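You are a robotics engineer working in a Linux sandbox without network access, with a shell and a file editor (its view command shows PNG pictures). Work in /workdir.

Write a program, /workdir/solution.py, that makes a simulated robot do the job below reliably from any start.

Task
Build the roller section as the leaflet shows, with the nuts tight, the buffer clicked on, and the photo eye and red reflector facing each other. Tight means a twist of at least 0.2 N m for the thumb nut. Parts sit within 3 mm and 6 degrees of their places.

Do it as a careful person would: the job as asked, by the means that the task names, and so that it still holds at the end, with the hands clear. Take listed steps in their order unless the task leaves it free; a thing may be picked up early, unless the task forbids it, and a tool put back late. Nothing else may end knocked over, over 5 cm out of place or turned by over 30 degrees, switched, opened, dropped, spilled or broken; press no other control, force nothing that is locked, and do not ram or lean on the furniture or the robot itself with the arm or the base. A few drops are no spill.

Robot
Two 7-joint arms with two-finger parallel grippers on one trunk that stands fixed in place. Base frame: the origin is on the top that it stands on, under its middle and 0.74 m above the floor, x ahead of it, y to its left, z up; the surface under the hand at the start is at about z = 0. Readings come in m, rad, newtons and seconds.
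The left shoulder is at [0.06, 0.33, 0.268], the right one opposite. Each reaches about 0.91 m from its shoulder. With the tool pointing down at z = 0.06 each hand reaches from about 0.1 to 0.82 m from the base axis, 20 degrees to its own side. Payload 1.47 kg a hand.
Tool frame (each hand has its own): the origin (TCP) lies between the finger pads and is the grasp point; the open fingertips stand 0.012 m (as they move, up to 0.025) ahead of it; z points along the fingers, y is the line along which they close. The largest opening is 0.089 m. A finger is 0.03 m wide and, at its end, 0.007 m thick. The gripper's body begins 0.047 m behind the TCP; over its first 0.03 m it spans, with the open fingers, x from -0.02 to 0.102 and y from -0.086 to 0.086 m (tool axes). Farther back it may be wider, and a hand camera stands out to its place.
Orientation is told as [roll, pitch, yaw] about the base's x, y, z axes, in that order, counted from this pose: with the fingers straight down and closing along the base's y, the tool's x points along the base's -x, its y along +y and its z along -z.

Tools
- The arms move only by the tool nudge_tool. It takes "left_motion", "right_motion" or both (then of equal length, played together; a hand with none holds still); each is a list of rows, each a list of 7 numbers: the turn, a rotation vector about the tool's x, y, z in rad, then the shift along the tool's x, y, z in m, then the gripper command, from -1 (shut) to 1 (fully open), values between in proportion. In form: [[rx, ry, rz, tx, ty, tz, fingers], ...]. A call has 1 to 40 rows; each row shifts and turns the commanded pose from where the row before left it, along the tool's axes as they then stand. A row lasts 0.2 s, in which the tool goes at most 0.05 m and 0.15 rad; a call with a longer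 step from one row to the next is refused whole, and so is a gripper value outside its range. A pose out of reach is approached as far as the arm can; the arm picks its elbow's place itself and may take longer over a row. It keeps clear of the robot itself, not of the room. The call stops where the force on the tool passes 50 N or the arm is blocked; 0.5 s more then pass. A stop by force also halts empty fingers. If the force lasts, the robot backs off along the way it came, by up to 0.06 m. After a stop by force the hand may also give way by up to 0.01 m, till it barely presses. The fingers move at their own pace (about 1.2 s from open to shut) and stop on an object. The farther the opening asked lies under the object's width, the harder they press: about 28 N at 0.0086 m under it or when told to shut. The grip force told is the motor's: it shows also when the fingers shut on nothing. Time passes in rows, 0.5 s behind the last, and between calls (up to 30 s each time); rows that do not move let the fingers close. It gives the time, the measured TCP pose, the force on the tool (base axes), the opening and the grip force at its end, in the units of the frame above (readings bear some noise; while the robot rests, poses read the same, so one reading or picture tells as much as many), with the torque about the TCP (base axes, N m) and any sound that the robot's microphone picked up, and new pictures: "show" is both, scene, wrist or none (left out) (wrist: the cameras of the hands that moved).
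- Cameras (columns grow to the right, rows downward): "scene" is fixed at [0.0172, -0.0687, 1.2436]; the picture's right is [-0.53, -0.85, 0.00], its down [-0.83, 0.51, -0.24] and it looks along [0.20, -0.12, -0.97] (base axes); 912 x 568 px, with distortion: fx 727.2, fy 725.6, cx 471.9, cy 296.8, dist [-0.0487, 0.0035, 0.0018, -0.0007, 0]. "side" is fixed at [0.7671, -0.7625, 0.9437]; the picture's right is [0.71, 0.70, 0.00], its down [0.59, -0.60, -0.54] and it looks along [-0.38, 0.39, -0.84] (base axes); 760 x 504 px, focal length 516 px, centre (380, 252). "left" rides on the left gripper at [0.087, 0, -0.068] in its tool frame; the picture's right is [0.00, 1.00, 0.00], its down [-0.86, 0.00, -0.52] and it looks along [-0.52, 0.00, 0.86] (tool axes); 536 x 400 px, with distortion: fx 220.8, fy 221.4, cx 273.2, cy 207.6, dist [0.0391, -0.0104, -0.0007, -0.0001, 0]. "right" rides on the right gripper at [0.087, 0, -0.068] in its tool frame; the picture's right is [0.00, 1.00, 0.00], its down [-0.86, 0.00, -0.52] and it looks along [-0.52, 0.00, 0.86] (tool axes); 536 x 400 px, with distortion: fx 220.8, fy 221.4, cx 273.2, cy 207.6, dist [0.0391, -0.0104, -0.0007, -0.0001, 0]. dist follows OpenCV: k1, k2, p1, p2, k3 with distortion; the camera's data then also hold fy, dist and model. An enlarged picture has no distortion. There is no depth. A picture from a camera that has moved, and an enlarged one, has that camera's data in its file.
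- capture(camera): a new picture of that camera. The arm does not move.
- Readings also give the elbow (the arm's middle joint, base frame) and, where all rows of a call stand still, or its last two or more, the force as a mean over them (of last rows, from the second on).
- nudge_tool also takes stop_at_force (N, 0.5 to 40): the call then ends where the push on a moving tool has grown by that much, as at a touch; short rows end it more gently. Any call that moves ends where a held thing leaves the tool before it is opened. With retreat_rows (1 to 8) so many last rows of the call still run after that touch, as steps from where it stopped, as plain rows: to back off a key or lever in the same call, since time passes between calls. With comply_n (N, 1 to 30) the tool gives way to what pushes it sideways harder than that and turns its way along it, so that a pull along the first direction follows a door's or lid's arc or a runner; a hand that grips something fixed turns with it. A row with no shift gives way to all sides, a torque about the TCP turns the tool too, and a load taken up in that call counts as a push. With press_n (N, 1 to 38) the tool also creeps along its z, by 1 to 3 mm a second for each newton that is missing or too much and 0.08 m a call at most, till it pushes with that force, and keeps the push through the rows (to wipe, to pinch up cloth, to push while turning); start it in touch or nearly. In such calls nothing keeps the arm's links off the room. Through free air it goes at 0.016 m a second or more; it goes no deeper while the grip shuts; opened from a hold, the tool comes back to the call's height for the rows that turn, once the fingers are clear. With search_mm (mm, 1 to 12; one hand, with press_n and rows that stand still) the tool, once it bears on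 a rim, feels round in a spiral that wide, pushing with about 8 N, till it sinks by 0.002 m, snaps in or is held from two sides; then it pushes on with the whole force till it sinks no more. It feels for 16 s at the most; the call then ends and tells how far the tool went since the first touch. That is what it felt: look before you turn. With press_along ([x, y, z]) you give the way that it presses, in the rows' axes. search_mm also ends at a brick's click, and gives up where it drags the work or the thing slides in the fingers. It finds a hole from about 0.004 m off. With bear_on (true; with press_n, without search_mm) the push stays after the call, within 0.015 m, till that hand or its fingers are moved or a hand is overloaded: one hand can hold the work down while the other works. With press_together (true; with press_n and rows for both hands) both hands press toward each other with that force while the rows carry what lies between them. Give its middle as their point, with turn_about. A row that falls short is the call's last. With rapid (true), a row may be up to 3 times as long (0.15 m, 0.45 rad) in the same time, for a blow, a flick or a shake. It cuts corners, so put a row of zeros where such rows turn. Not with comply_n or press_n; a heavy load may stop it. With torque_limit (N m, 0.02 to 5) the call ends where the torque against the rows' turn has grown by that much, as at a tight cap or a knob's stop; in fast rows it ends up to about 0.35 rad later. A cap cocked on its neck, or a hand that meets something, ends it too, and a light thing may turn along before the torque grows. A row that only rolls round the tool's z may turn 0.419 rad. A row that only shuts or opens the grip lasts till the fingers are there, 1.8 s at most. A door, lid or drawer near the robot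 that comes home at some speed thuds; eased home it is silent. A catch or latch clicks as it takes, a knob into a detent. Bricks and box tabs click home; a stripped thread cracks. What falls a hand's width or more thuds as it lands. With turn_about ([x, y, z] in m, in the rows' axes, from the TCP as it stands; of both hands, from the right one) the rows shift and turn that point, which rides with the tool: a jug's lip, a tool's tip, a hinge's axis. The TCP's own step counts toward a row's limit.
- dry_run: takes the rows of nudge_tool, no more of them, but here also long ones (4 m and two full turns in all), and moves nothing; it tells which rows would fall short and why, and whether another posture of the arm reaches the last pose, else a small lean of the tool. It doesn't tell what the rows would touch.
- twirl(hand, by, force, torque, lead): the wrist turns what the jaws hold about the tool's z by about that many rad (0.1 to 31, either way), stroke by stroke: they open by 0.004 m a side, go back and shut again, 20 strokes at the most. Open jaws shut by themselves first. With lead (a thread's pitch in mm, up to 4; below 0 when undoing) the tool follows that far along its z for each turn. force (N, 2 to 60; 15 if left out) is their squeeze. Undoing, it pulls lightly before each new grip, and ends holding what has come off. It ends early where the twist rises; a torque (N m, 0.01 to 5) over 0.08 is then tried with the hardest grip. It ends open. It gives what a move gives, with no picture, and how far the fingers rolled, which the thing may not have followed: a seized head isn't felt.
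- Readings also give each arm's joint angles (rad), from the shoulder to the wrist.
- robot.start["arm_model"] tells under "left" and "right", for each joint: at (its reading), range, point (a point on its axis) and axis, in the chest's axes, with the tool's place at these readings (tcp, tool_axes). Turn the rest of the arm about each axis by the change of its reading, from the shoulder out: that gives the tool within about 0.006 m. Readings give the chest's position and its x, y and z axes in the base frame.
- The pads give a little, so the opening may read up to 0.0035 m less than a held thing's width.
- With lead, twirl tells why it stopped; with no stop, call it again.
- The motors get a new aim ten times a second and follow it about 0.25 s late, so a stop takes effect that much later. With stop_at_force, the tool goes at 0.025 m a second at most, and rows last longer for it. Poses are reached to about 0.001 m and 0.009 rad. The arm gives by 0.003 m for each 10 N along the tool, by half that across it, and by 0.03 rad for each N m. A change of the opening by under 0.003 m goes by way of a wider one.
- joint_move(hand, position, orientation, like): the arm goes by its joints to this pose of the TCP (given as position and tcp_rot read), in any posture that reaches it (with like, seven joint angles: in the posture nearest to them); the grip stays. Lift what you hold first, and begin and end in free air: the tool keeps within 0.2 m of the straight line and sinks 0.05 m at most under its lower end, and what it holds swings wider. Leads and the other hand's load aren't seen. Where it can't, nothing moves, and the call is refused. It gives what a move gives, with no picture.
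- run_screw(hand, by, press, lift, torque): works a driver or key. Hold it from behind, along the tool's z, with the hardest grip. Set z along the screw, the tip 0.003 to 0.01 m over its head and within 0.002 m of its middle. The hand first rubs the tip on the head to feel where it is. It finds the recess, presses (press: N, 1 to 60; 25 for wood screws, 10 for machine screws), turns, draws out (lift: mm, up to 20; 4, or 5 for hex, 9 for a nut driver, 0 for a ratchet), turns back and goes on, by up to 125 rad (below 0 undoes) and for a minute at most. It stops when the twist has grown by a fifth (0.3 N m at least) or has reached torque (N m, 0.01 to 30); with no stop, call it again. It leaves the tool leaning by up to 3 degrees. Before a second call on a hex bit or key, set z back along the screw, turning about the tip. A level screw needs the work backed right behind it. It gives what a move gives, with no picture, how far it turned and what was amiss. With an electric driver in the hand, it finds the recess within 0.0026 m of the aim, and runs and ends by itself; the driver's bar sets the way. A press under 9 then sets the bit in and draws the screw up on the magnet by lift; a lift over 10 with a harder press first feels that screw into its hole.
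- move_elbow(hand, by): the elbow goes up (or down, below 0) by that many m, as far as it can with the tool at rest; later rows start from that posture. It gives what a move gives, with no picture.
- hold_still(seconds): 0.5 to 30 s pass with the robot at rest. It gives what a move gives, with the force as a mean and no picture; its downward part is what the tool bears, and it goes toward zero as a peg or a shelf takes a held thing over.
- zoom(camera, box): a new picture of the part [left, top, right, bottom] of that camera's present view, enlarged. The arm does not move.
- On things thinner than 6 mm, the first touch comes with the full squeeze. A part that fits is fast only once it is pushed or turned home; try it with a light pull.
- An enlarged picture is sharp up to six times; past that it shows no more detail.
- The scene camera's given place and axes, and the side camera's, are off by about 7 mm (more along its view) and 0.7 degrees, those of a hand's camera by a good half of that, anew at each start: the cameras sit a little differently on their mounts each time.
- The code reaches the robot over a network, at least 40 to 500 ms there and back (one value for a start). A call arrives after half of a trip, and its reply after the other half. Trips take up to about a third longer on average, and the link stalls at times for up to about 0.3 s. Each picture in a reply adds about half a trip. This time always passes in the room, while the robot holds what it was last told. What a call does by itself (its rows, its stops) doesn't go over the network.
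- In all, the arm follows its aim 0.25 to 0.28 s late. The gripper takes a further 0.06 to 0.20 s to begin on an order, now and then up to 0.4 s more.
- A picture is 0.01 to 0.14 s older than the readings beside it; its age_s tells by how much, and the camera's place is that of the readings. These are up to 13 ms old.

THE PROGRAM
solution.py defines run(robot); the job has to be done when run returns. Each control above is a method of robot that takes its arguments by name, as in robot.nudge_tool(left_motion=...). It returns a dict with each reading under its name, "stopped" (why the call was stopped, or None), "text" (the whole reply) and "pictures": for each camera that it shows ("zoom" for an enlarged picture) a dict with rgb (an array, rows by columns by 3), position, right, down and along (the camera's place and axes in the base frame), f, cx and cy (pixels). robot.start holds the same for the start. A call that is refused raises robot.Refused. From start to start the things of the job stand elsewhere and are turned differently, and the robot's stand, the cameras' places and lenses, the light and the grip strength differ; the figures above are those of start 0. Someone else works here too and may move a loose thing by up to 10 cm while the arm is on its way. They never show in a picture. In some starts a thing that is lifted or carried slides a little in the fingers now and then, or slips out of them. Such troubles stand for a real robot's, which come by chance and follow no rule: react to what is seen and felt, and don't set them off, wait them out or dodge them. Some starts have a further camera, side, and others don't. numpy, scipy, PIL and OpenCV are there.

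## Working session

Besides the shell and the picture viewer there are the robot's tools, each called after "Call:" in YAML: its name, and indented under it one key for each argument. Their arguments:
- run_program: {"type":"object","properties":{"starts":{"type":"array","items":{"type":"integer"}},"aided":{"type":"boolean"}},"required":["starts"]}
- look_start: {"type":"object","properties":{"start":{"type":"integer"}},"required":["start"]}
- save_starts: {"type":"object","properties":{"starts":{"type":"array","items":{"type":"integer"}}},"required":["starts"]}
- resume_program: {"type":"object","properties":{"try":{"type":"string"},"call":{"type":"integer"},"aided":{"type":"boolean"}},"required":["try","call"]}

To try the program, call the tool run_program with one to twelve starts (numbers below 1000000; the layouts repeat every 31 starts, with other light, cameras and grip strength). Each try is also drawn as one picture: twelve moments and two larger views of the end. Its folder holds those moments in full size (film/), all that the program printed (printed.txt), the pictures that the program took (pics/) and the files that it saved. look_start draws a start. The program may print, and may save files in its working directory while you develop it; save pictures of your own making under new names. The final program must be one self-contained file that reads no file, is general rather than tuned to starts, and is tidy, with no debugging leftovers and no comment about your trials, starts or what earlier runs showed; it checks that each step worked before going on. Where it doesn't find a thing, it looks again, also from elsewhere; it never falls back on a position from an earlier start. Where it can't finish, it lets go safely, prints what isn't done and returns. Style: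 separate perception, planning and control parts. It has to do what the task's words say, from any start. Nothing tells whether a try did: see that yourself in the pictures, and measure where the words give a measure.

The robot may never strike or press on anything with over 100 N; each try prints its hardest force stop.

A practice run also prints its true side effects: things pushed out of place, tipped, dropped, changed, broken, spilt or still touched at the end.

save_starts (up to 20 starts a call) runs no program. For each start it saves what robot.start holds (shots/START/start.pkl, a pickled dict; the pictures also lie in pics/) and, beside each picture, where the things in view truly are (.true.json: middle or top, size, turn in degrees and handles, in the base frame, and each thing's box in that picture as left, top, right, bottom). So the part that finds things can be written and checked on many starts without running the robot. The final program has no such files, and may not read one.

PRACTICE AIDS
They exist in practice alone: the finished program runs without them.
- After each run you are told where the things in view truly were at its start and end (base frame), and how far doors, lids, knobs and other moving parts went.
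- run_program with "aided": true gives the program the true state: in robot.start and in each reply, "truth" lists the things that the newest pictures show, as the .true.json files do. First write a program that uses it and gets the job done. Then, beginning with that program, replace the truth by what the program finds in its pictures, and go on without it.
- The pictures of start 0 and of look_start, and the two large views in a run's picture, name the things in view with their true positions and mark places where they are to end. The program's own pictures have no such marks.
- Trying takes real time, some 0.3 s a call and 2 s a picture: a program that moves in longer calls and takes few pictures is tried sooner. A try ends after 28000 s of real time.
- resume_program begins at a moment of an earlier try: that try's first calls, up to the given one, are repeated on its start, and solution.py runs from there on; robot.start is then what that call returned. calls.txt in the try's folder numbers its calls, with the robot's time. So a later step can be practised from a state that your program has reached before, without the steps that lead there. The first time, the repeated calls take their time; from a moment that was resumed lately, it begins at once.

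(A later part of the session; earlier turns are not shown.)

```bash
cd /workdir && cat src/32_find.py; cat dev_trace.py; ls runs; cat /tmp/g.py
```

```text
def snap(shape, guess, views, blockers, distance, angle, keep=1, axes=np.eye(3)):
    """The poses in which edges best run along the outline, from a grid of shifts along the first two of the axes
    and turns about the third."""
    step = max(1.2 * MM, distance / 7)
    steps = np.arange(-np.ceil(distance / step), np.ceil(distance / step) + 1) * step
    shifts = np.array(list(itertools.product(steps, steps))) @ axes[:, :2].T
    arm = np.linalg.norm(shape.corners @ guess[:3, :3].T @ axes[:, :2], axis=1).max()
    angles = np.linspace(-angle, angle, 2 * int(np.ceil(angle * arm / (2 * step))) + 1)
    poses, totals, lines, drawn_at = [], [], [], np.inf
    for yaw in angles:
        pose = nudged(guess, np.array([0, 0, 0, 0, 0, yaw]), axes)
        if abs(yaw - drawn_at) > 0.3:
            lines, drawn_at = outlines(shape, pose, views, blockers, 2, 90), yaw
        total = np.zeros(len(shifts))
        for line in lines:
            grain = sample(line.view.grain(round(step / line.view.pixel_size(pose[:3, 3]))),
                           line.view.project(moved(pose, line.points) + shifts[:, None]), cv2.BORDER_CONSTANT)
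            total += (grain * doubled(line.project(pose)[1])).sum(axis=2) @ line.weights
        poses.append(pose)
        totals.append(total / max(sum(line.weights.sum() for line in lines), 1.0))
    totals = np.reshape(totals, (len(angles), len(steps), len(steps)))
    peaks = np.flatnonzero(totals == maximum_filter(totals, 3, mode="nearest"))
    peaks = peaks[np.argsort(-totals.ravel()[peaks])[:keep]]
    return [shift(*shifts[peak % len(shifts)]) @ poses[peak // len(shifts)] for peak in peaks]


def colour_support(shape, pose, views, blockers):
    """How well the faces that the views show have their colours."""
    found = {}
    for view in views:
        eye = moved(inverse(pose), view.eye)
        chosen = np.flatnonzero(((unit(eye - shape.face_points) * shape.face_normals).sum(axis=1) > 0.5) & (shape.face_tints != ""))
        chosen = chosen[::max(1, len(chosen) // 200)]
        chosen = chosen[~shape.hides(shape.face_points[chosen], eye, -0.2 * MM)]
        chosen = chosen[view.sees(moved(pose, shape.face_points[chosen]), blockers)]
        for tint in set(shape.face_tints[chosen]):
            points = moved(pose, shape.face_points[chosen[shape.face_tints[chosen] == tint]])
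            found.setdefault(tint, []).extend(sample(view.tint(tint), view.project(points)))
    if not found:
        return 0.0
    return float(np.average([np.mean(values) for values in found.values()], weights=[len(v) ** 0.5 for v in found.values()]))


def judged(kind, pose, lines, blockers):
    """The thing in this pose, scored from 0 to 1 by its edges, its colours and how much of it is seen."""
    if not lines:
        return Thing(kind, pose, 0.0)
    supports = np.array([line.support(pose) for line in lines])
    shares = np.array([line.share for line in lines])
    edges = np.average(supports, weights=shares ** 2 * (supports + 0.2)) / kind.clarity
    colours = colour_support(kind.shape, pose, [line.view for line in lines], blockers)
    return Thing(kind, pose, float(edges * min(1.0, colours / 0.75) * min(1.0, shares.sum() / kind.enough)))


def surest(things):
    return max(things, key=lambda thing: thing.score)


def refined(kind, guess, views, blockers, distance=6 * MM, angle=0.06, keep=1):
    """The best of the resting poses round a guess."""
    return surest(judged(kind, *fit(kind.shape, pose, views, blockers, reaches=(2.5, 1.5, 1)), blockers)
                  for pose in snap(kind.shape, guess, views, blockers, distance, angle, keep))


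class Map:
    """A grid on a level plane, onto which pictures are thrown."""

    def __init__(self, low, high, cell=3 * MM):
        self.low, self.high, self.cell = np.array(low), np.array(high), cell
        self.size = tuple(int(n) for n in (self.high - self.low) / cell)

    def around(self, point, distance):
        """The part of the map near a point."""
        point = np.clip(point[:2], self.low, self.high)
        return Map(np.maximum(self.low, point - distance), np.minimum(self.high, point + distance), self.cell)

    def evidence(self, views, masks, tint, height):
        """From -1 where the views don't show the colour to 1 where they do; 0 where they show nothing."""
        total, weight = np.zeros(self.size[::-1], np.float32), np.full(self.size[::-1], 0.05, np.float32)
        plane = np.array([[self.cell, 0, self.low[0]], [0, self.cell, self.low[1]], [0, 0, height], [0, 0, 1]])
        for view, mask in zip(views, masks):
            lens = np.column_stack([np.eye(3)[:, :2] * view.focal, [*(view.centre + view.camera.skew * view.focal), 1]])
            warp = dict(M=lens @ inverse(view.pose)[:3] @ plane, dsize=self.size, flags=cv2.INTER_LINEAR | cv2.WARP_INVERSE_MAP)
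            total += cv2.warpPerspective((2 * view.tint(tint) - 1) * mask, **warp)
            weight += cv2.warpPerspective(mask, **warp)
        return total / weight

    def free_space(self, points):
        """How far each cell is from the nearest of the points, as seen from above."""
        cells = np.round((points[:, :2] - self.low) / self.cell).astype(int)
        cells = cells[((cells >= 0) & (cells < self.size)).all(axis=1)]
        empty = np.ones(self.size[::-1], np.uint8)
        empty[cells[:, 1], cells[:, 0]] = 0
        empty = cv2.morphologyEx(empty, cv2.MORPH_OPEN, np.ones((11, 11), np.uint8))
        return cv2.distanceTransform(empty, cv2.DIST_L2, 5) * np.float32(self.cell)

    def stencil(self, polygons, yaw):
        """Positive over the turned polygons and negative just round them."""
        half = int(max(np.linalg.norm(polygon, axis=1).max() for polygon in polygons) / self.cell) + 5
        inside = np.zeros((2 * half + 1, 2 * half + 1), np.uint8)
        for polygon in polygons:
            corners = (polygon @ turn(z=yaw)[:2, :2].T / self.cell + half) * 16
            cv2.fillConvexPoly(inside, cv2.convexHull(corners.astype(np.int32)), 1, shift=4)
        around = cv2.dilate(inside, np.ones((7, 7), np.uint8)) - cv2.dilate(inside, np.ones((3, 3), np.uint8))
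        return (inside / inside.sum() - around / around.sum()).astype(np.float32) / 2

    def matches(self, evidence, polygons, period):
        """Yields places and turns at which the polygons fit the evidence, the best first."""
        arm = max(np.linalg.norm(polygon, axis=1).max() for polygon in polygons)
        yaws = np.linspace(0, period, int(np.ceil(period * arm / (3 * self.cell))), endpoint=False)
        best, best_yaw = np.zeros_like(evidence), np.zeros_like(evidence)
        for yaw in yaws:
            response = cv2.filter2D(evidence, -1, self.stencil(polygons, yaw), borderType=cv2.BORDER_CONSTANT)
            best_yaw[response > best] = yaw
            best = np.maximum(best, response)
        while best.max() > 0.18:
            row, column = np.unravel_index(best.argmax(), best.shape)
            cv2.circle(best, (int(column), int(row)), int(max(4, min(0.25 * arm, 0.02) / self.cell)), 0.0, -1)
            yield flat_pose(*(self.low + self.cell * np.array([column, row])), best_yaw[row, column])


WITHIN_REACH = Map((-0.1, -0.95), (0.85, 0.95))


def unexplained(view, things):
    """1 where a picture shows neither the robot nor one of these things."""
    mask = np.ones(view.size[::-1], np.float32)
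    for shape, pose in [(view.fingers, view.tool), (STAND, np.eye(4))] + [(t.kind.shape, t.pose) for t in things]:
        for solid in shape.solids:
            corners = moved(pose, solid.points)
            if (moved(inverse(view.pose), corners)[:, 2] > 0.01).any():
                cv2.fillConvexPoly(mask, cv2.convexHull(np.clip(view.project(corners), -2e4, 2e4).astype(np.int32)), 0.0)
    return mask


def laid(kind, attitude, level=0.0):
    """The pose of a part that rests in this attitude on a level above the origin."""
    return shift(z=level - moved(attitude, kind.shape.corners)[:, 2].min()) @ attitude


def standing(kind, pose):
    """The same pose of a part, told right side up where it is the same upside down."""
    return pose @ FLIP if kind.flips and pose[2, 2] < -0.9 else pose


def ground_levels(kind, position, known):
    """The levels on which a part might rest at this position."""
    levels = [0.0, RACK_LEVEL] if kind in ROLLERS and not any(thing.kind is RACK for thing in known) else [0.0]
    for thing in known:
        local, shape = moved(inverse(thing.pose), position)[:2], thing.kind.shape
        if (local > shape.low[:2]).all() and (local < shape.high[:2]).all():
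            if thing.kind is PLATE:
                levels = [PLATE_TOP * MM]
            elif thing.kind is RACK and kind in ROLLERS:
                levels = [RACK_LEVEL]
    return levels


def grounded(kind, seed, attitude, views, known, distance, angle, keep=1):
    """The best pose near a spot of the map for a part that rests there in this attitude."""
    thing = surest(refined(kind, seed @ laid(kind, attitude, level), views, known, distance, angle, keep)
                   for level in ground_levels(kind, seed[:3, 3], known))
    return best_of_lookalikes(thing, views, known) if thing.score > 0.15 else thing


def best_of_lookalikes(thing, views, blockers):
    """A slotted thing looks much the same one slot further on, and a cube of a part when turned, so these are tried too."""
    kind, middle = thing.kind, moved(thing.pose, thing.kind.shape.middle)
    if kind in (RAIL, RACK):
        poses = [thing.pose @ shift(way * SLOT_PITCH) for way in (1, -1)]
    elif kind in (EYE, REFLECTOR):
        poses = [shift(*middle) @ spin @ shift(*-middle) @ thing.pose for spin in spins(4)[1:]]
    else:
        return thing
    best = surest([thing] + [refined(kind, pose, views, blockers, 4 * MM, 0.0) for pose in poses])
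    return best_of_lookalikes(best, views, blockers) if best is not thing and kind in (RAIL, RACK) else best


def spot_under(pose):
    return flat_pose(*pose[:2, 3], yaw_of(pose))


def find_parts(kind, views, known, count, area, attitudes=(np.eye(4),)):
    """Up to this many parts of a kind that are not among the known things, the surest first."""
    masks = [unexplained(view, [thing for thing in known if thing.kind is not RACK]) for view in views]
    rivals = [thing for thing in known if thing.kind not in (RACK, PLATE)] if kind is not RACK else []
    found = []
    for attitude in attitudes:
        tint, solids = ("shiny", HIGHLIGHT) if kind is STEEL_ROLLER else (kind.tint, kind.shape.solids)
        tinted = [moved(laid(kind, attitude), solid.points) for solid in solids if solid.tint == tint]
        low, high = np.percentile(np.vstack(tinted)[:, 2], [0, 100])
        evidence = np.minimum(*(area.evidence(views, masks, tint, low + share * (high - low)) for share in (0.4, 0.8)))
        period = 2 * np.pi / (kind.spin if attitude[2, 2] > 0.9 else 1)
        turning = (min(0.25, 0.018 / kind.shape.radius), 3 if kind is STEEL_ROLLER else 1) if kind.shape.radius > 0.035 else (0.0, 1) if period < 1 else (period / 2, 4)
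        seeds = list(itertools.islice(area.matches(evidence, [points[:, :2] for points in tinted], period), 3 * count + 3))
        sure = []
        while seeds and len(sure) < count:
            seed = seeds.pop(0)
            if any(overlap(Thing(kind, seed @ laid(kind, attitude)), thing) for thing in sure):
                continue
            thing = grounded(kind, seed, attitude, views, known + sure, 10 * MM, *turning)
            if thing.score > LIKELY and not any(overlap(thing, rival) for rival in rivals + sure):
                if kind in ROLLERS and not any(overlap(thing, earlier) for earlier in found):
                    seeds += [spot_under(thing.pose) @ shift(y=way * SLOT_PITCH) for way in (1, -1)]
                found.append(thing)
                sure += [thing] if thing.score > SURE else []
    chosen = []
    for thing in sorted(found, key=lambda thing: -thing.score):
        if not any(overlap(thing, better) for better in chosen):
            chosen.append(thing)
    return chosen[:count]


def overlap(first, second):
    """Whether two things would take up the same room."""
    if np.linalg.norm(first.pose[:3, 3] - second.pose[:3, 3]) > 2 * (first.kind.shape.radius + second.kind.shape.radius):
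        return False
    shape = first.kind.shape
    inner = moved(inverse(second.pose) @ first.pose, shape.face_points - 2.5 * MM * shape.face_normals)
    return bool((second.kind.shape.distance(inner) < 0).mean() > 0.04)


def find_plate(views):
    """The plate, found by its grey face and then, either way round, by its outline in the views that show it best."""
    area = Map(WITHIN_REACH.low, WITHIN_REACH.high, 6 * MM)
    evidence = area.evidence(views, [unexplained(view, []) for view in views], "plain", PLATE_TOP * MM)
    best = Thing(PLATE, np.eye(4), 0.0)
    for seed in itertools.islice(area.matches(evidence, [PLATE.shape.solids[0].points[:, :2]], np.pi), 8):
        for guess in (seed, seed @ turn(z=np.pi)):
            for line in outlines(PLATE.shape, guess, views, [], 2):
                if line.share > 0.3:
                    best = surest([best, refined(PLATE, guess, [line.view], [], 25 * MM, 0.1)])
        if best.score > SURE:
            break
    return best if best.score > LIKELY else None


def find_table(views):
    """The table top: it ends at the first long straight edge on either side of the robot."""
    limits = []
    for side in (-1, 1):
        ys = side * np.arange(0.40, WITHIN_REACH.high[1], 0.004)
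        points = np.array([[(x, y, 0.0) for x in np.arange(-0.05, 0.75, 0.01)] for y in ys])
        total, count = np.zeros(points.shape[:2]), np.zeros(points.shape[:2])
        for view in views:
            pixels = view.project(points)
            along = unit(view.project(points + (MM, 0, 0)) - pixels)
            agreement = -(sample(view.grain(3), pixels) * doubled(along)).sum(axis=-1)
            total, count = total + view.frames(pixels) * agreement, count + view.frames(pixels)
        support = (total / np.maximum(count, 1)).sum(axis=1) / np.maximum((count > 0).sum(axis=1), 40)
        edges = ys[support > max(0.42, 0.7 * support.max())]
        limits.append(edges[0] if len(edges) else ys[-1])
    return Map((WITHIN_REACH.low[0], limits[0]), (WITHIN_REACH.high[0], limits[1]))


def find_leaflet(views, plate, table):
    """The leaflet, found by the patch of the table that its foot covers. It faces the robot."""
    area = Map((0.25, table.low[1]), (1.0, table.high[1]), 6 * MM)
    covered = -area.evidence(views, [unexplained(view, [plate]) for view in views], "table", 0.0)
    foot = LEAFLET.shape.solids[1].points[:, :2]
    for seed in area.matches(covered, [foot - foot.mean(axis=0)], np.pi):
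        guess = flat_pose(*seed[:2, 3], wrapped(yaw_of(seed), np.pi)) @ shift(*-foot.mean(axis=0))
        if abs(yaw_of(guess)) < 0.8 and not overlap(plate, Thing(LEAFLET, guess)):
            return surest([Thing(LEAFLET, guess, LIKELY), refined(LEAFLET, guess, views, [plate], 14 * MM, 0.05)])
    return None


def calibrate(things, views, loose=False):
    """Adjusts the cameras' mounts and the resting things' poses together, so that all views agree.

    With loose, the mounts may be far off, and each view first finds the things for itself."""
    cameras = list(dict.fromkeys(view.camera for view in views))
    first_thing = 8 * len(cameras)
    freedom = np.concatenate([[5 * MM] * 3 + [0.008] * 3 + [0.006] * 2] * len(cameras) + [resting(20 * MM)] * len(things))
    values = np.zeros(len(freedom))
    for camera, own in zip(cameras, values[:first_thing].reshape(-1, 8)):
        error = inverse(CAMERA_MOUNT) @ camera.mount
        own[:] = [*error[:3, 3], *rotation_vector(error), *camera.skew]
    for round_index, reach in enumerate((3, 2.5, 1.5, 1)):
        lines = []
        for index, thing in enumerate(things):
            shape, others = thing.kind.shape, [t for t in things if t is not thing]
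            for line in outlines(shape, thing.pose, views, others, len(views)):
                pose = thing.pose
                if loose and round_index == 0:
                    pose = snap(shape, pose, [line.view], others, 20 * MM, 0.04)[0]
                    pose = fit(shape, pose, [line.view], others, np.array([0.01, 0.01, 0.006, 0.01, 0.01, 0.02]))[0]
                    if line.share < 0.25 or line.support(pose) < 0.5:
                        continue
                line.match(pose, reach * MM)
                lines.append((index, line))
        for _ in range(6 if round_index == 0 else 2):
            matrix, vector = np.eye(len(values)), -values / freedom
            for index, line in lines:
                misses, weights, slopes, local = line.equations(things[index].pose)
                columns = np.r_[8 * cameras.index(line.view.camera) + np.arange(8), first_thing + 6 * index + np.arange(6)]
                slopes = np.column_stack([-slopes, -np.cross(local, slopes), line.normals * line.view.focal,
                                          line.pose_slopes(things[index].pose, slopes, np.eye(3))]) * freedom[columns]
                matrix[np.ix_(columns, columns)] += slopes.T @ (slopes * weights[:, None])
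                vector[columns] -= slopes.T @ (weights * misses)
            step = np.linalg.solve(matrix, vector) * freedom
            values[:first_thing] += step[:first_thing]
            for camera, own in zip(cameras, values[:first_thing].reshape(-1, 8)):
                camera.mount, camera.skew = CAMERA_MOUNT @ twist(own), own[6:].copy()
            for thing, own in zip(things, step[first_thing:].reshape(-1, 6)):
                thing.pose = nudged(thing.pose, own, np.eye(3))


import sys,pickle,glob,numpy as np
run=glob.glob('/workdir/runs/'+sys.argv[1])[0]; a,b=int(sys.argv[2]),int(sys.argv[3])
log=pickle.load(open(run+'/log.pkl','rb'))
notes={}
for l in open(run+'/notes.txt'):
    if l.startswith('['): notes.setdefault(int(l[1:].split()[0]),[]).append(l.split('] ',1)[1].strip())
f=lambda v,k=1,d=1:'['+' '.join(f'{x*k:.{d}f}' for x in v)+']'
for i in range(a,min(b+1,len(log))):
    n,kw,r=log[i]; h=kw.get('hand') or kw.get('camera') or ('left' if 'left_motion' in kw else 'right')
    o={k:v for k,v in kw.items() if k not in('left_motion','right_motion','hand','camera','press_along','box')}
    s=f'{i} {n[:5]} {h[0]}'
    if h+'_motion' in kw:
        m=np.array(kw[h+'_motion']); s+=f' {len(m)}r d{f(m[:,3:6].sum(0),1000)} g{(m[-1,6]+1)*44.45:.0f}'
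    s+=' '+' '.join(f'{k}={v}' for k,v in o.items())
    if h+'_position' in r:
        s+=f" -> t{r['t']:.0f} {f(r[h+'_position'],1000)} {f(r[h+'_tcp_rot'],1,3)} F{f(r[h+'_ft_force'])} T{f(r[h+'_torque'],1,2)} o{r[h+'_opening']*1000:.1f}"
        if len(sys.argv)>4: s+=' q'+f(r[h+'_joint angles'],1,2)
    if r.get('stopped'): s+=' STOP '+r['stopped'][:130]
    if r.get('sound'): s+=' SOUND '+str(r['sound'])
    if n=='dry_run': s+=' '+r['text'][:100].replace('\n',' ')
    print(s)
    for l in notes.get(i,[]): print('    #',l)
003_start5
004_start5
005_start5
006_start5
007_start5
008_start5
009_start5
010_start5
011_start5
012_start5
013_start0
013_start1
013_start12
013_start2
013_start3
013_start4
013_start6
013_start7
014_start5
014_start8
014_start9
015_start1
015_start2
015_start5
015_start9
exec(open('dev_load.py').read())
for run in ('015_start9','015_start1','015_start2','015_start5'):
    log=load_log(run); cams,V=views_of(run,40,430,True); sc,_=load_scene(run); sc.loose=[]
    done=[int(l[1:].split()[0]) for l in open(f'runs/{run}/notes.txt') if l.strip().endswith(': done')]
    out=''; t0=time.time()
    for v in V:
        if not(log[v.n-1][0]=='zoom' and log[v.n+1][0]=='nudge_tool' and log[v.n-2][0]=='nudge_tool' and log[v.n-2][2][v.hand+'_opening']<0.034): continue
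        k=sum(d<v.n for d in done); sc.built=list(STEPS[:k])
        P=[p for kk,p in truth_poses(v.truth) if kk is PLATE]
        if not P or k>=len(STEPS): continue
        P=P[0]; P=pose_of(P[:3,3],sc.plate.pose[:3,:3])
        hold=pose_of(v.tool[:3,3]+(0,0,-0.02),(sc.plate.pose@STEPS[k].place)[:3,:3])
        ok=sc.refresh_plate([v],[Thing(STEPS[k].kind,hold)])
        K=assembly_kind(tuple(sc.built)); L=outlines(K.shape,sc.plate.pose,[v],[]); s=judged(K,sc.plate.pose,L,[]).score
        out+=' | %d %.2f %s %.1f'%(k,s,(sc.plate.pose-P)[:2,3]*1000,np.degrees(yaw_of(sc.plate.pose)))
    print(run,out,round(time.time()-t0))
```

```bash
cd /workdir && for r in 015_start9 015_start5 015_start1 015_start2; do echo == $r; cat runs/$r/notes.txt | cut -c1-170 | grep -v verify | tail -32; done
```

```text
== 015_start9
[109 t=295 cpu=66] steel roller in slot 2: the fingers met something above the steel roller
[127 t=328 cpu=72] steel roller in slot 2: done
[132 t=341 cpu=74] steel roller in slot 3: the fingers met something above the steel roller
[139 t=354 cpu=77] steel roller in slot 3: the fingers met something above the steel roller
[146 t=368 cpu=80] steel roller in slot 3: the fingers met something above the steel roller
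[152 t=381 cpu=84] steel roller in slot 3: the fingers met something above the steel roller
[169 t=412 cpu=88] steel roller in slot 3: done
[203 t=490 cpu=107] red roller in slot 4: done
[222 t=524 cpu=110] steel roller in slot 5: done
[242 t=559 cpu=113] red roller in slot 6: done
[251 t=585 cpu=115] guide bar 1: the fingers did not close on the guide bar
[255 t=590 cpu=116] guide bar: no longer where it was
[276 t=632 cpu=122] guide bar 1: done
[294 t=666 cpu=124] guide bar 2: done
[306 t=698 cpu=129] the plate was not recognised
[314 t=791 cpu=130] thumb nut 1: done
[334 t=898 cpu=134] thumb nut 2: done
[355 t=1020 cpu=138] thumb nut 3: done
[389 t=1162 cpu=148] thumb nut 4: done
[408 t=1204 cpu=150] end stop: done
[425 t=1241 cpu=153] buffer: the left arm did not get where it should (it fell short)
[451 t=1292 cpu=162] buffer: no buffer was found
[477 t=1348 cpu=173] buffer: no buffer was found
[503 t=1404 cpu=183] buffer: no buffer was found
[529 t=1460 cpu=193] buffer: no buffer was found
[555 t=1517 cpu=204] buffer: no buffer was found
[581 t=1574 cpu=214] buffer: no buffer was found
[607 t=1630 cpu=224] buffer: no buffer was found
[633 t=1687 cpu=234] buffer: no buffer was found
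[659 t=1743 cpu=244] buffer: no buffer was found
[660 t=1753 cpu=244] Not finished: buffer could not be built in
[660 t=1753 cpu=244] end; built 15 t 1753 cpu 244
== 015_start5
[39 t=92 cpu=50] stock lacking: [] weak: []
[60 t=168 cpu=54] side rail 1: done
[78 t=209 cpu=57] side rail 2: done
[95 t=246 cpu=62] steel roller in slot 1: done
[117 t=289 cpu=68] steel roller in slot 2: done
[132 t=320 cpu=82] steel roller in slot 3: the right arm did not get where it should (it fell short)
[157 t=364 cpu=96] steel roller in slot 3: the left arm did not get where it should (stopped in row 6 (left hand): the held thing left the tool; the commanded pose is now
[200 t=440 cpu=116] steel roller in slot 3: the left arm did not get where it should (stopped in row 9 (left hand): the held thing left the tool; the commanded pose is no
[223 t=476 cpu=121] steel roller in slot 3: done
[240 t=505 cpu=124] red roller in slot 4: done
[251 t=529 cpu=131] steel roller in slot 5: the right arm did not get where it should (it fell short)
[297 t=609 cpu=144] steel roller in slot 5: done
[315 t=641 cpu=146] red roller in slot 6: done
[337 t=690 cpu=150] guide bar 1: done
[356 t=722 cpu=153] guide bar 2: done
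[375 t=833 cpu=158] thumb nut 1: the right arm did not get where it should (it fell short)
[413 t=907 cpu=171] the plate was not recognised
[425 t=969 cpu=172] the plate was not recognised
[437 t=1031 cpu=173] the plate was not recognised
[450 t=1077 cpu=174] the plate was not recognised
[461 t=1112 cpu=174] thumb nut 1: the thumb nut does not go into its place
[461 t=1112 cpu=174] Not finished: recovery with a load is not written
[461 t=1112 cpu=174] end; built 10 t 1112 cpu 174
== 015_start1
[39 t=91 cpu=60] stock lacking: [] weak: []
[62 t=171 cpu=65] side rail 1: done
[96 t=283 cpu=70] side rail 2: done
[118 t=315 cpu=73] steel roller in slot 1: done
[142 t=359 cpu=78] steel roller in slot 2: done
[181 t=434 cpu=90] steel roller in slot 3: done
[202 t=474 cpu=95] red roller in slot 4: done
[236 t=532 cpu=101] steel roller in slot 5: done
[256 t=562 cpu=104] red roller in slot 6: done
[276 t=602 cpu=108] guide bar 1: done
[294 t=636 cpu=110] guide bar 2: done
[309 t=668 cpu=115] the plate was not recognised
[318 t=748 cpu=115] thumb nut 1: the left arm did not get where it should (it fell short)
[409 t=1082 cpu=130] thumb nut 1: the thumb nut does not go into its place
[409 t=1082 cpu=130] Not finished: recovery with a load is not written
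[409 t=1082 cpu=130] end; built 10 t 1082 cpu 130
== 015_start2
[39 t=88 cpu=42] stock lacking: [] weak: []
[59 t=168 cpu=46] side rail 1: done
[78 t=205 cpu=49] side rail 2: done
[96 t=234 cpu=53] steel roller in slot 1: done
[102 t=246 cpu=56] steel roller in slot 2: the fingers met something above the steel roller
[121 t=275 cpu=60] steel roller in slot 2: done
[126 t=285 cpu=62] steel roller in slot 3: the fingers met something above the steel roller
[133 t=296 cpu=64] steel roller in slot 3: the fingers met something above the steel roller
[169 t=358 cpu=78] steel roller in slot 3: done
[190 t=393 cpu=82] red roller in slot 4: done
[226 t=457 cpu=92] steel roller in slot 5: done
[244 t=485 cpu=95] red roller in slot 6: done
[263 t=518 cpu=98] guide bar 1: done
[282 t=549 cpu=100] guide bar 2: done
[322 t=700 cpu=109] thumb nut 1: done
[375 t=851 cpu=129] thumb nut 2: the left arm did not get where it should (it fell short)
[497 t=1247 cpu=154] thumb nut 2: the thumb nut does not go into its place
[497 t=1247 cpu=154] Not finished: recovery with a load is not written
[497 t=1247 cpu=154] end; built 11 t 1247 cpu 154
```

```bash
cd /workdir && ./tr 015_start9 395 470 q | cut -c1-260
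```

```text
395 nudge l 3r d[-0.4 -1.4 0.2] g38  -> t1178 [274.1 444.3 115.5] [-0.004 -0.004 -3.039] F[0.1 -0.4 -0.2] T[-0.02 -0.03 0.04] o38.4 q[-0.35 -0.68 -0.16 2.96 -0.14 0.86 -0.28]
396 nudge l 7r d[0.1 0.1 59.5] g38 stop_at_force=6 -> t1182 [273.9 444.6 56.2] [-0.004 -0.004 -3.039] F[0.0 -0.1 -0.7] T[0.01 -0.02 0.01] o38.4 q[-0.35 -0.45 -0.18 3.03 -0.16 0.56 -0.28]
397 nudge l 2r d[0.0 0.0 0.0] g0  -> t1184 [274.0 444.6 56.3] [-0.004 -0.002 -3.039] F[0.0 -0.6 -0.5] T[0.01 -0.04 0.00] o14.4 q[-0.35 -0.45 -0.18 3.03 -0.16 0.56 -0.28]
398 zoom l 
399 nudge l 6r d[1.2 -0.1 -113.7] g0  -> t1187 [275.4 444.5 169.7] [0.002 0.003 -3.039] F[0.7 0.2 -1.3] T[0.00 -0.03 -0.02] o14.4 q[-0.34 -0.80 -0.15 2.85 -0.12 1.07 -0.28]
400 nudge l 23r d[133.9 649.5 0.9] g0  -> t1193 [428.6 -188.6 170.9] [0.002 0.002 3.115] F[0.5 0.7 -1.2] T[-0.01 0.01 0.00] o14.4 q[0.67 0.66 0.41 1.33 -0.27 1.20 1.07]
401 zoom l 
402 zoom l 
403 nudge l 4r d[-1.6 -0.6 67.6] g0  -> t1196 [427.0 -187.2 103.2] [0.002 0.002 3.115] F[0.5 0.4 -0.1] T[0.01 0.03 -0.04] o14.4 q[0.65 0.72 0.42 1.43 -0.32 1.05 1.11]
404 nudge l 3r d[0.1 0.8 -0.1] g0  -> t1197 [426.8 -187.4 104.5] [0.002 -0.002 3.121] F[0.0 -0.5 -0.7] T[-0.01 0.00 0.01] o14.4 q[0.65 0.73 0.42 1.43 -0.31 1.06 1.11]
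405 nudge l 5r d[0.1 -0.0 40.2] g0 stop_at_force=8 -> t1200 [426.8 -188.0 66.5] [0.001 -0.003 3.119] F[-0.8 0.2 2.3] T[0.02 0.09 -0.01] o14.4 q[0.66 0.78 0.40 1.45 -0.33 0.98 1.12]
406 nudge l 2r d[0.0 0.0 0.0] g24  -> t1202 [426.6 -187.0 64.6] [0.001 -0.003 3.119] F[0.4 -0.2 -0.3] T[-0.02 -0.03 -0.02] o24.0 q[0.66 0.78 0.40 1.46 -0.33 0.97 1.12]
407 nudge l 5r d[1.5 0.9 -105.4] g24  -> t1204 [428.5 -188.5 168.7] [-0.002 0.000 3.119] F[0.1 0.8 0.1] T[0.01 -0.01 0.01] o24.0 q[0.66 0.67 0.42 1.33 -0.28 1.21 1.08]
408 zoom l 
    # verify 1.07 [ 0.4 -0.5 -0.2]
    # end stop: done
409 dry_r l 19r d[38.2 -28.5 81.7] g24  every row is in reach
410 nudge l 26r d[-310.5 -576.4 -0.5] g48  -> t1212 [257.7 528.1 171.0] [0.002 0.002 2.532] F[0.4 0.5 0.5] T[0.01 -0.03 0.03] o48.3 q[-0.56 -0.63 -0.22 2.75 -0.15 1.01 -1.27]
411 zoom l 
412 nudge l 4r d[1.2 -2.1 82.1] g48  -> t1214 [261.3 529.5 88.8] [0.002 0.002 2.532] F[0.3 -0.4 0.6] T[0.02 0.00 0.00] o48.3 q[-0.55 -0.40 -0.27 2.87 -0.17 0.67 -1.27]
413 nudge l 3r d[-0.9 1.1 -0.1] g48  -> t1215 [259.9 529.6 89.1] [0.002 0.002 2.532] F[-0.2 -0.2 -0.7] T[0.01 -0.02 0.01] o48.3 q[-0.55 -0.41 -0.27 2.87 -0.17 0.67 -1.27]
414 nudge l 7r d[-0.1 -0.1 60.2] g48 stop_at_force=6 -> t1219 [259.0 529.9 28.8] [-0.004 -0.003 2.532] F[0.7 0.2 0.4] T[0.03 -0.01 -0.03] o48.3 q[-0.52 -0.16 -0.30 2.92 -0.14 0.38 -1.30]
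415 nudge l 2r d[0.0 0.0 0.0] g0  -> t1220 [259.0 529.9 28.9] [-0.004 -0.003 2.532] F[0.0 0.1 -0.5] T[-0.02 -0.02 0.04] o25.4 q[-0.52 -0.16 -0.30 2.92 -0.14 0.38 -1.30]
416 zoom l 
417 nudge l 6r d[0.3 -0.0 -141.1] g0  -> t1223 [260.1 529.1 170.6] [0.004 0.000 2.524] F[0.4 0.2 -0.5] T[0.01 0.01 -0.02] o25.4 q[-0.56 -0.61 -0.22 2.75 -0.15 1.01 -1.28]
418 nudge l 26r d[323.0 565.5 0.2] g0  -> t1230 [429.3 -187.6 167.9] [0.000 0.002 3.119] F[0.1 0.3 -0.4] T[0.00 0.03 0.03] o24.6 q[0.65 0.67 0.44 1.34 -0.29 1.20 1.09]
419 zoom l 
420 zoom l 
421 nudge l 4r d[-2.9 0.3 61.0] g0  -> t1233 [425.9 -187.5 106.6] [-0.005 -0.003 3.119] F[-0.6 0.3 -0.9] T[-0.03 0.01 0.00] o24.6 q[0.65 0.72 0.42 1.42 -0.31 1.07 1.11]
422 nudge l 4r d[0.1 0.1 20.7] g0 stop_at_force=8 -> t1235 [426.8 -187.5 89.3] [-0.002 -0.002 3.121] F[2.2 0.4 3.9] T[-0.01 0.07 -0.01] o24.6 q[0.66 0.74 0.41 1.44 -0.32 1.03 1.11]
423 nudge l 8r d[0.0 0.0 0.0] g0 press_n=28 -> t1237 [427.2 -189.1 89.2] [-0.004 0.000 3.117] F[-4.6 9.3 27.4] T[0.47 0.32 -0.10] o24.6 q[0.66 0.75 0.41 1.42 -0.32 1.03 1.11]
424 nudge l 2r d[0.0 0.0 0.0] g34  -> t1239 [427.0 -188.9 89.3] [-0.005 0.000 3.117] F[0.7 0.8 -0.5] T[0.04 0.01 0.03] o34.4 q[0.66 0.75 0.40 1.42 -0.32 1.03 1.11]
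425 nudge l 5r d[0.8 -1.2 -80.7] g34  -> t1241 [426.6 -186.3 149.7] [0.000 -0.005 3.117] F[-0.1 0.0 0.0] T[0.01 -0.03 0.04] o34.4 q[0.65 0.67 0.42 1.38 -0.28 1.15 1.08]
    # buffer: the left arm did not get where it should (it fell short)
426 nudge l 3r d[-0.1 0.0 -20.3] g34  -> t1243 [426.5 -185.3 170.3] [0.000 -0.005 3.117] F[0.4 0.2 0.2] T[0.00 0.05 -0.03] o34.4 q[0.65 0.65 0.43 1.35 -0.27 1.20 1.08]
427 nudge l 29r d[351.8 -988.6 -191.8] g34  -> t1249 [344.3 739.0 358.7] [0.005 -0.002 -2.178] F[-0.1 1.1 -0.2] T[-0.01 0.00 0.01] o34.4 q[-0.66 0.08 -0.33 1.57 0.03 1.49 -0.02]
428 zoom l 
429 nudge l 12r d[-17.2 436.7 -0.2] g34  -> t1253 [559.1 373.8 358.9] [-0.005 -0.003 -3.052] F[-0.6 -0.7 0.7] T[0.02 0.00 -0.03] o34.4 q[-0.17 0.09 0.09 1.56 -0.01 1.50 0.01]
430 zoom l 
431 nudge l 12r d[-20.5 436.3 -2.2] g34  -> t1257 [413.9 -22.6 360.5] [0.000 0.000 2.356] F[0.5 -0.4 0.5] T[0.02 -0.01 -0.02] o34.4 q[0.30 0.09 0.51 1.56 -0.04 1.50 0.03]
432 zoom l 
433 nudge l 10r d[-232.3 130.2 0.5] g34  -> t1260 [173.4 86.3 359.3] [0.000 0.005 2.002] F[0.1 -0.2 0.5] T[0.01 0.00 0.02] o34.4 q[0.44 -0.81 0.41 2.25 0.30 1.64 -0.38]
434 zoom l 
435 nudge l 12r d[-16.8 -305.2 -0.7] g34  -> t1264 [329.6 329.5 360.2] [-0.004 -0.005 -3.140] F[0.0 -0.6 0.5] T[0.02 0.04 0.02] o34.4 q[-0.08 -0.69 0.05 2.25 0.03 1.59 -0.04]
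436 zoom l 
437 nudge l 12r d[-19.2 -329.4 0.9] g34  -> t1268 [152.7 583.9 360.1] [0.004 -0.002 -1.916] F[-0.5 0.0 -0.3] T[0.05 -0.01 0.01] o34.4 q[-0.66 -0.76 -0.35 2.25 -0.23 1.62 0.30]
438 zoom l 
439 nudge l 8r d[227.6 -105.6 -0.3] g34  -> t1271 [103.4 828.2 360.6] [-0.004 -0.002 -1.656] F[0.1 -0.4 -0.3] T[0.00 0.00 0.01] o34.4 q[-0.72 0.12 -0.82 1.56 0.09 1.50 -0.06]
440 nudge r 8r d[-9.9 -262.5 1.4] g37  -> t1274 [347.2 -738.6 358.5] [0.005 0.000 2.178] F[-0.3 0.3 0.2] T[0.01 0.00 -0.02] o38.2 q[-0.36 0.10 -0.64 1.57 0.05 1.49 -0.04]
441 zoom r 
442 nudge r 12r d[-19.6 -434.6 -2.6] g37  -> t1277 [557.1 -373.8 361.3] [-0.002 0.002 3.056] F[-0.4 0.4 0.0] T[-0.03 -0.03 -0.01] o38.2 q[0.09 0.08 -0.19 1.57 0.02 1.49 -0.02]
443 zoom r 
444 nudge r 12r d[-17.6 -435.7 1.7] g37  -> t1281 [412.7 22.6 359.1] [0.000 -0.001 -2.353] F[0.4 -0.4 -0.4] T[-0.02 -0.01 -0.01] o38.2 q[0.54 0.08 0.26 1.57 -0.02 1.49 0.01]
445 zoom r 
446 nudge r 10r d[-231.3 -129.6 -0.8] g37  -> t1284 [173.4 -86.2 360.6] [0.002 0.005 -2.006] F[-0.5 -1.0 -0.5] T[0.00 0.02 0.03] o38.2 q[0.76 -0.73 0.24 2.26 0.16 1.60 -0.20]
447 zoom r 
448 nudge r 12r d[-16.2 305.3 0.9] g37  -> t1288 [330.7 -329.4 359.9] [0.002 -0.005 3.140] F[0.7 0.2 0.0] T[-0.01 -0.01 0.00] o38.2 q[0.25 -0.70 -0.15 2.25 -0.10 1.59 0.13]
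449 zoom r 
450 nudge r 12r d[-20.3 330.1 0.3] g37  -> t1292 [151.2 -583.2 360.0] [0.000 0.000 1.920] F[-0.4 0.8 0.5] T[-0.02 -0.03 -0.04] o38.2 q[-0.36 -0.86 -0.50 2.24 -0.38 1.69 0.48]
451 zoom r 
    # buffer: no buffer was found
452 nudge r 3r d[0.0 0.0 0.0] g37  -> t1302 [151.5 -583.0 359.9] [0.000 0.000 1.920] F[-0.6 -0.3 0.3] T[-0.01 -0.01 -0.02] o38.2 q[-0.36 -0.86 -0.50 2.24 -0.38 1.69 0.48]
453 nudge r 9r d[229.1 -105.6 -0.1] g37  -> t1305 [347.0 -739.2 360.4] [0.000 -0.002 2.185] F[-0.2 -0.7 0.3] T[0.01 0.00 -0.04] o38.2 q[-0.07 0.14 -0.97 1.56 0.12 1.50 -0.09]
454 zoom r 
455 nudge r 12r d[-18.3 -435.3 0.4] g37  -> t1309 [558.8 -373.1 360.6] [0.002 -0.002 3.056] F[0.5 -1.3 -0.5] T[-0.04 -0.01 0.01] o38.2 q[0.38 0.10 -0.50 1.55 0.04 1.50 -0.04]
456 zoom r 
457 nudge r 12r d[-19.5 -435.5 0.2] g37  -> t1312 [414.3 22.0 360.0] [0.005 0.002 -2.362] F[-0.7 0.2 -0.8] T[0.00 -0.01 0.04] o38.2 q[0.80 0.08 -0.02 1.57 -0.00 1.49 0.00]
458 zoom r 
459 nudge r 10r d[-232.4 -130.2 -0.6] g37  -> t1316 [174.7 -85.5 359.3] [0.000 0.000 -2.005] F[-0.2 -0.1 -0.5] T[-0.02 0.01 0.03] o38.2 q[0.97 -0.70 0.10 2.26 0.07 1.58 -0.09]
460 zoom r 
461 nudge r 12r d[-18.1 305.0 -0.7] g37  -> t1320 [329.5 -329.1 359.2] [0.000 0.002 3.138] F[-0.4 -0.3 0.2] T[0.01 0.01 -0.01] o38.2 q[0.43 -0.74 -0.27 2.26 -0.18 1.60 0.23]
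462 zoom r 
463 nudge r 12r d[-18.5 329.7 -0.8] g37  -> t1323 [152.2 -584.4 360.9] [-0.003 -0.002 1.923] F[0.1 -0.2 -0.3] T[-0.02 0.01 0.03] o38.2 q[-0.16 -0.94 -0.58 2.22 -0.46 1.76 0.60]
464 zoom r 
465 nudge r 8r d[226.9 105.8 0.5] g37  -> t1326 [104.1 -829.1 360.0] [0.000 -0.002 1.658] F[0.1 0.2 -0.5] T[0.02 0.01 0.03] o38.2 q[0.46 -0.49 -1.57 1.53 -0.49 1.61 0.35]
466 nudge l 8r d[-11.4 261.6 0.1] g34  -> t1329 [347.5 736.4 359.5] [0.000 0.002 -2.185] F[-0.6 -1.0 -0.6] T[-0.02 -0.02 0.03] o34.4 q[-0.43 0.09 -0.56 1.58 0.04 1.49 -0.03]
467 zoom l 
468 nudge l 12r d[-17.0 432.5 -0.5] g34  -> t1333 [556.9 373.8 360.9] [0.002 -0.002 -3.058] F[0.2 0.1 1.0] T[0.00 -0.03 -0.01] o34.4 q[0.02 0.08 -0.12 1.57 0.01 1.50 -0.01]
469 zoom l 
470 nudge l 12r d[-16.9 435.7 1.4] g34  -> t1337 [414.3 -20.7 359.0] [-0.002 -0.001 2.356] F[-0.7 0.7 0.2] T[0.00 0.00 0.00] o34.4 q[0.48 0.08 0.32 1.57 -0.03 1.49 0.02]
```

```bash
cd /workdir && ./tr 015_start9 300 356 q | cut -c1-280; cat runs/015_start9/notes.txt | grep verify
```

```text
300 nudge l 7r d[-0.1 -0.0 59.9] g51 stop_at_force=6 -> t690 [190.2 90.4 27.8] [0.001 0.004 2.145] F[-0.9 -0.2 -0.4] T[0.00 -0.02 -0.01] o51.6 q[1.08 -0.18 -0.01 2.95 0.00 0.37 0.07]
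301 nudge l 2r d[0.0 0.0 0.0] g0  -> t692 [190.1 90.6 27.8] [0.001 0.004 2.145] F[0.0 -0.6 0.1] T[0.00 0.02 0.02] o25.4 q[1.08 -0.18 -0.01 2.95 0.00 0.37 0.07]
302 zoom l 
303 nudge l 6r d[1.0 -0.6 -142.2] g0  -> t695 [191.4 90.3 171.3] [-0.004 0.002 2.136] F[0.4 0.0 -1.0] T[0.01 0.01 0.03] o25.4 q[1.09 -0.65 -0.02 2.77 -0.02 1.01 0.08]
304 nudge l 11r d[194.7 -265.6 2.0] g0  -> t698 [508.4 136.4 170.0] [0.000 0.000 2.586] F[-1.0 -1.1 -1.6] T[0.02 0.01 0.01] o25.4 q[0.72 0.13 -0.33 2.06 0.05 0.95 -0.18]
305 zoom l 
306 zoom l 
    # the plate was not recognised
307 nudge l 4r d[0.1 -0.6 59.2] g0  -> t701 [508.1 136.7 110.1] [0.000 0.000 2.586] F[0.2 1.2 -0.9] T[-0.02 0.01 0.01] o25.4 q[0.70 0.23 -0.30 2.13 0.09 0.79 -0.22]
308 nudge l 3r d[0.6 -0.5 -0.7] g0  -> t702 [509.2 136.9 111.0] [0.000 0.000 2.586] F[0.5 0.1 -0.4] T[-0.02 0.02 -0.02] o25.4 q[0.70 0.23 -0.30 2.13 0.09 0.80 -0.22]
309 nudge l 4r d[-0.0 0.0 21.2] g0 stop_at_force=8 -> t704 [508.8 137.2 100.5] [0.000 -0.002 2.586] F[-0.8 -0.9 -0.7] T[-0.02 0.00 -0.02] o25.4 q[0.75 0.25 -0.36 2.14 0.12 0.77 -0.24] STOP stopped in row 3 (left hand): the force on the tool changed by as much as was asked; the co
310 nudge l 2r d[0.0 0.0 0.0] g0 press_n=8 search_mm=3 -> t719 [505.7 138.8 97.3] [0.009 0.037 2.583] F[0.8 0.5 0.4] T[-0.01 0.01 0.04] o24.8 q[0.72 0.23 -0.33 2.19 0.13 0.70 -0.26] STOP stopped in row 2 (left hand): it sank and bears again, or is held from two sides; the command
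311 twirl l by=31 force=15 torque=0.3 lead=1.0 -> t784 [506.5 138.0 92.9] [-0.024 -0.023 -0.043] F[-0.4 0.9 0.2] T[0.01 0.00 -0.01] o37.8 q[-0.00 0.25 0.41 2.19 -0.13 0.70 -2.69]
312 nudge l 2r d[0.0 0.0 0.0] g37  -> t785 [506.5 138.0 92.9] [-0.024 -0.023 -0.043] F[-0.2 0.1 0.6] T[0.01 -0.03 0.00] o37.8 q[-0.00 0.25 0.41 2.19 -0.13 0.70 -2.69]
313 nudge l 23r d[-1.7 -3.5 -77.0] g37  -> t791 [508.2 137.3 170.4] [-0.004 0.002 2.588] F[0.5 -0.2 -0.2] T[0.01 0.00 0.02] o37.8 q[0.13 0.13 0.28 2.07 -0.05 0.95 -0.11]
314 zoom l 
    # verify 0.51 [-1.  -1.3 -1.8]
    # thumb nut 1: done
315 dry_r l 8r d[-155.5 110.4 77.4] g37  every row is in reach
316 nudge l 10r d[-79.7 270.0 -0.2] g51  -> t797 [255.7 26.5 169.8] [0.002 -0.002 1.827] F[0.4 0.6 1.4] T[0.00 0.01 0.02] o50.9 q[0.43 -0.34 0.55 2.51 0.22 0.94 -0.49]
317 zoom l 
318 nudge l 4r d[-2.2 0.5 81.5] g51  -> t800 [253.7 27.7 87.7] [0.002 0.002 1.827] F[-0.5 0.1 0.1] T[0.00 0.01 0.01] o50.9 q[0.40 -0.14 0.61 2.62 0.14 0.64 -0.42]
319 nudge l 3r d[-0.6 -1.1 -0.6] g51  -> t801 [254.7 28.8 88.8] [0.002 0.002 1.827] F[-0.2 0.2 -0.1] T[0.01 0.01 0.03] o50.9 q[0.40 -0.14 0.61 2.62 0.14 0.64 -0.42]
320 nudge l 8r d[-0.1 -0.1 60.5] g51 stop_at_force=6 -> t804 [255.8 28.8 29.2] [0.002 0.002 1.827] F[0.5 -0.9 0.0] T[0.03 0.03 0.03] o50.9 q[0.38 0.08 0.60 2.65 -0.11 0.42 -0.24]
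321 nudge l 2r d[0.0 0.0 0.0] g0  -> t806 [255.7 28.9 29.2] [0.002 0.002 1.827] F[-0.7 -0.4 -1.1] T[-0.01 -0.02 0.02] o24.6 q[0.38 0.08 0.60 2.65 -0.11 0.42 -0.24]
322 zoom l 
323 nudge l 6r d[1.8 0.7 -140.8] g0  -> t809 [255.2 26.6 169.7] [-0.005 -0.002 1.825] F[-0.1 -0.3 -2.0] T[0.04 -0.01 0.00] o24.6 q[0.42 -0.35 0.56 2.51 0.22 0.93 -0.49]
324 nudge l 8r d[-35.1 -158.1 0.1] g0  -> t812 [368.6 141.8 170.1] [0.000 0.002 2.585] F[0.2 -0.1 -0.4] T[0.02 0.00 -0.03] o24.6 q[0.13 -0.32 0.40 2.52 0.15 0.92 -0.13]
325 zoom l 
326 zoom l 
327 nudge l 4r d[-0.3 0.9 57.9] g0  -> t815 [368.3 140.4 112.6] [0.000 0.003 2.593] F[-0.8 -0.3 -0.1] T[-0.01 -0.02 -0.06] o24.6 q[0.12 -0.19 0.43 2.60 0.12 0.72 -0.09]
328 nudge l 3r d[-0.7 -0.4 0.4] g0  -> t816 [368.2 141.3 112.2] [0.000 0.003 2.593] F[0.0 -0.3 -1.4] T[-0.01 -0.01 0.02] o24.6 q[0.12 -0.19 0.43 2.60 0.12 0.72 -0.09]
329 nudge l 4r d[-0.1 0.0 21.0] g0 stop_at_force=8 -> t818 [368.6 141.2 103.1] [0.000 0.003 2.593] F[-1.0 0.1 0.2] T[0.01 -0.02 0.05] o24.6 q[0.12 -0.17 0.44 2.61 0.11 0.69 -0.08] STOP stopped in row 3 (left hand): the force on the tool changed by as much as was asked; the comman
330 nudge l 2r d[0.0 0.0 0.0] g0 press_n=8 search_mm=3 -> t827 [365.6 142.1 98.8] [0.003 0.007 2.595] F[0.5 0.6 -0.2] T[-0.03 0.04 0.04] o24.6 q[0.13 -0.17 0.43 2.62 0.12 0.67 -0.08] STOP stopped in row 2 (left hand): it sank and bears again, or is held from two sides; the comman
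331 twirl l by=31 force=15 torque=0.3 lead=1.0 -> t892 [365.8 141.5 95.7] [-0.002 -0.002 -0.026] F[-0.8 -1.0 -0.2] T[-0.01 -0.01 0.01] o38.4 q[0.48 -0.14 0.07 2.62 0.02 0.66 -2.63]
332 nudge l 2r d[0.0 0.0 0.0] g37  -> t893 [365.8 141.5 95.7] [-0.002 -0.002 -0.026] F[0.3 -0.5 -1.6] T[-0.02 0.03 -0.01] o38.4 q[0.48 -0.14 0.07 2.62 0.02 0.66 -2.63]
333 nudge l 23r d[-0.7 -2.1 -74.3] g37  -> t898 [367.9 141.8 170.0] [0.000 0.007 2.581] F[0.5 -0.2 -0.4] T[0.02 -0.02 0.01] o38.4 q[0.14 -0.32 0.40 2.52 0.15 0.92 -0.14]
334 zoom l 
    # verify 0.54 [-0.5 -0.9  1.1]
    # thumb nut 2: done
335 nudge l 25r d[95.9 -880.3 -189.7] g37  -> t907 [103.4 829.4 358.7] [0.000 -0.004 -1.658] F[0.0 0.7 0.4] T[-0.02 -0.02 -0.02] o38.4 q[-0.89 0.11 -0.64 1.56 0.07 1.50 -0.05]
336 dry_r r 18r d[-563.4 -562.3 268.1] g26  every row is in reach
337 nudge r 35r d[-825.7 -887.8 190.4] g51  -> t916 [132.6 74.3 169.9] [0.003 0.002 -3.115] F[-0.4 0.4 0.2] T[0.02 0.02 -0.03] o51.3 q[0.76 -0.15 0.62 2.35 0.10 0.92 1.28]
338 zoom r 
339 nudge r 4r d[-1.0 1.2 81.6] g51  -> t918 [131.9 73.9 88.3] [-0.002 0.000 -3.116] F[0.1 -0.6 -0.3] T[-0.01 0.00 0.01] o51.3 q[0.74 0.04 0.65 2.45 -0.04 0.65 1.40]
340 nudge r 7r d[-0.0 0.1 60.0] g51 stop_at_force=6 -> t921 [131.9 73.7 28.2] [-0.002 0.000 -3.116] F[-0.8 0.0 0.3] T[0.02 0.01 -0.02] o51.3 q[0.80 0.24 0.57 2.47 -0.28 0.49 1.57]
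341 nudge r 2r d[0.0 0.0 0.0] g0  -> t923 [131.9 73.7 28.2] [-0.002 0.001 -3.116] F[0.3 0.0 0.0] T[-0.01 0.04 -0.03] o26.0 q[0.80 0.24 0.57 2.47 -0.28 0.49 1.57]
342 zoom r 
343 nudge r 6r d[-1.5 -0.2 -141.8] g0  -> t926 [129.5 74.6 170.1] [0.000 0.000 -3.108] F[0.1 0.0 -1.0] T[-0.02 -0.02 0.01] o26.0 q[0.73 -0.15 0.65 2.35 0.12 0.92 1.27]
344 nudge r 14r d[287.8 297.1 0.1] g0  -> t930 [501.8 -153.7 169.7] [-0.002 0.000 -2.644] F[0.5 0.3 -0.6] T[-0.02 0.02 0.02] o26.0 q[0.24 0.09 0.14 2.11 -0.01 0.94 -0.11]
345 zoom r 
346 zoom r 
347 nudge r 4r d[-0.1 -2.9 58.5] g0  -> t933 [499.3 -150.7 111.7] [-0.002 0.002 -2.628] F[-1.3 0.6 -0.3] T[-0.02 -0.01 0.03] o26.0 q[0.24 0.17 0.15 2.19 -0.03 0.78 -0.10]
348 nudge r 3r d[0.6 0.9 0.5] g0  -> t934 [500.6 -150.4 110.8] [-0.002 0.002 -2.628] F[-0.7 0.6 -0.5] T[0.00 0.00 -0.02] o26.0 q[0.24 0.18 0.14 2.19 -0.03 0.78 -0.10]
349 nudge r 3r d[-0.7 0.5 -0.4] g0  -> t936 [500.0 -151.6 111.4] [0.002 0.000 -2.623] F[0.7 -0.1 -0.4] T[0.03 -0.03 -0.03] o26.0 q[0.24 0.18 0.14 2.19 -0.04 0.78 -0.10]
350 nudge r 4r d[-0.0 -0.0 21.2] g0 stop_at_force=8 -> t938 [501.5 -151.6 101.3] [0.002 0.000 -2.623] F[-0.5 -0.4 0.3] T[-0.03 0.01 0.01] o25.2 q[0.24 0.20 0.14 2.19 -0.04 0.75 -0.10] STOP stopped in row 3 (right hand): the force on the tool changed by as much as was asked; the c
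351 nudge r 2r d[0.0 0.0 0.0] g0 press_n=8 search_mm=3 -> t948 [497.9 -152.3 97.0] [0.007 0.016 -2.635] F[0.1 -0.7 0.5] T[-0.01 0.03 0.02] o24.8 q[0.25 0.19 0.14 2.22 -0.05 0.71 -0.08] STOP stopped in row 2 (right hand): it sank and bears again, or is held from two sides; the com
352 twirl r by=31 force=15 torque=0.3 lead=1.0 -> t1013 [498.9 -152.3 93.6] [-0.009 -0.016 0.846] F[-0.4 1.1 -0.7] T[0.02 0.02 0.01] o38.0 q[0.49 0.20 -0.10 2.22 0.03 0.70 2.66]
353 nudge r 2r d[0.0 0.0 0.0] g37  -> t1014 [498.8 -152.2 93.6] [-0.009 -0.016 0.846] F[0.1 -0.4 0.4] T[0.00 -0.01 0.00] o38.0 q[0.49 0.20 -0.10 2.22 0.03 0.70 2.66]
354 nudge r 24r d[-0.5 -1.7 -76.4] g37  -> t1020 [500.9 -151.2 170.0] [0.005 0.005 -2.644] F[-0.2 -0.3 0.1] T[0.00 0.02 0.00] o38.0 q[0.38 0.08 0.01 2.12 -0.01 0.93 -0.10]
355 zoom r 
    # verify 0.55 [0.4 1.6 2.4]
    # thumb nut 3: done
356 dry_r r 16r d[-13.8 399.1 136.7] g37  every row is in reach
[58 t=174 cpu=49]   verify 0.87 [0.9 0.7 0.6]
[80 t=226 cpu=52]   verify 0.9 [-1.   0.5  1.6]
[97 t=266 cpu=58]   verify 0.81 [ 0.4 -0.7  0.2]
[127 t=328 cpu=72]   verify 0.86 [-0.7  0.1  0.9]
[169 t=412 cpu=88]   verify 0.82 [0.1 0.9 1. ]
[203 t=490 cpu=107]   verify 0.9 [ 0.5 -0.2  0.2]
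[222 t=524 cpu=110]   verify 0.71 [ 0.4 -0.4 -1.5]
[242 t=559 cpu=113]   verify 0.93 [-0.   0.1 -0.2]
[276 t=632 cpu=122]   verify 1.01 [ 0.   1.4 -2.9]
[294 t=666 cpu=124]   verify 1.03 [ 0.   0.2 -3.3]
[314 t=791 cpu=130]   verify 0.51 [-1.  -1.3 -1.8]
[334 t=898 cpu=134]   verify 0.54 [-0.5 -0.9  1.1]
[355 t=1020 cpu=138]   verify 0.55 [0.4 1.6 2.4]
[389 t=1162 cpu=148]   verify 0.56 [-0.2  1.4  1.8]
[408 t=1204 cpu=150]   verify 1.07 [ 0.4 -0.5 -0.2]
```

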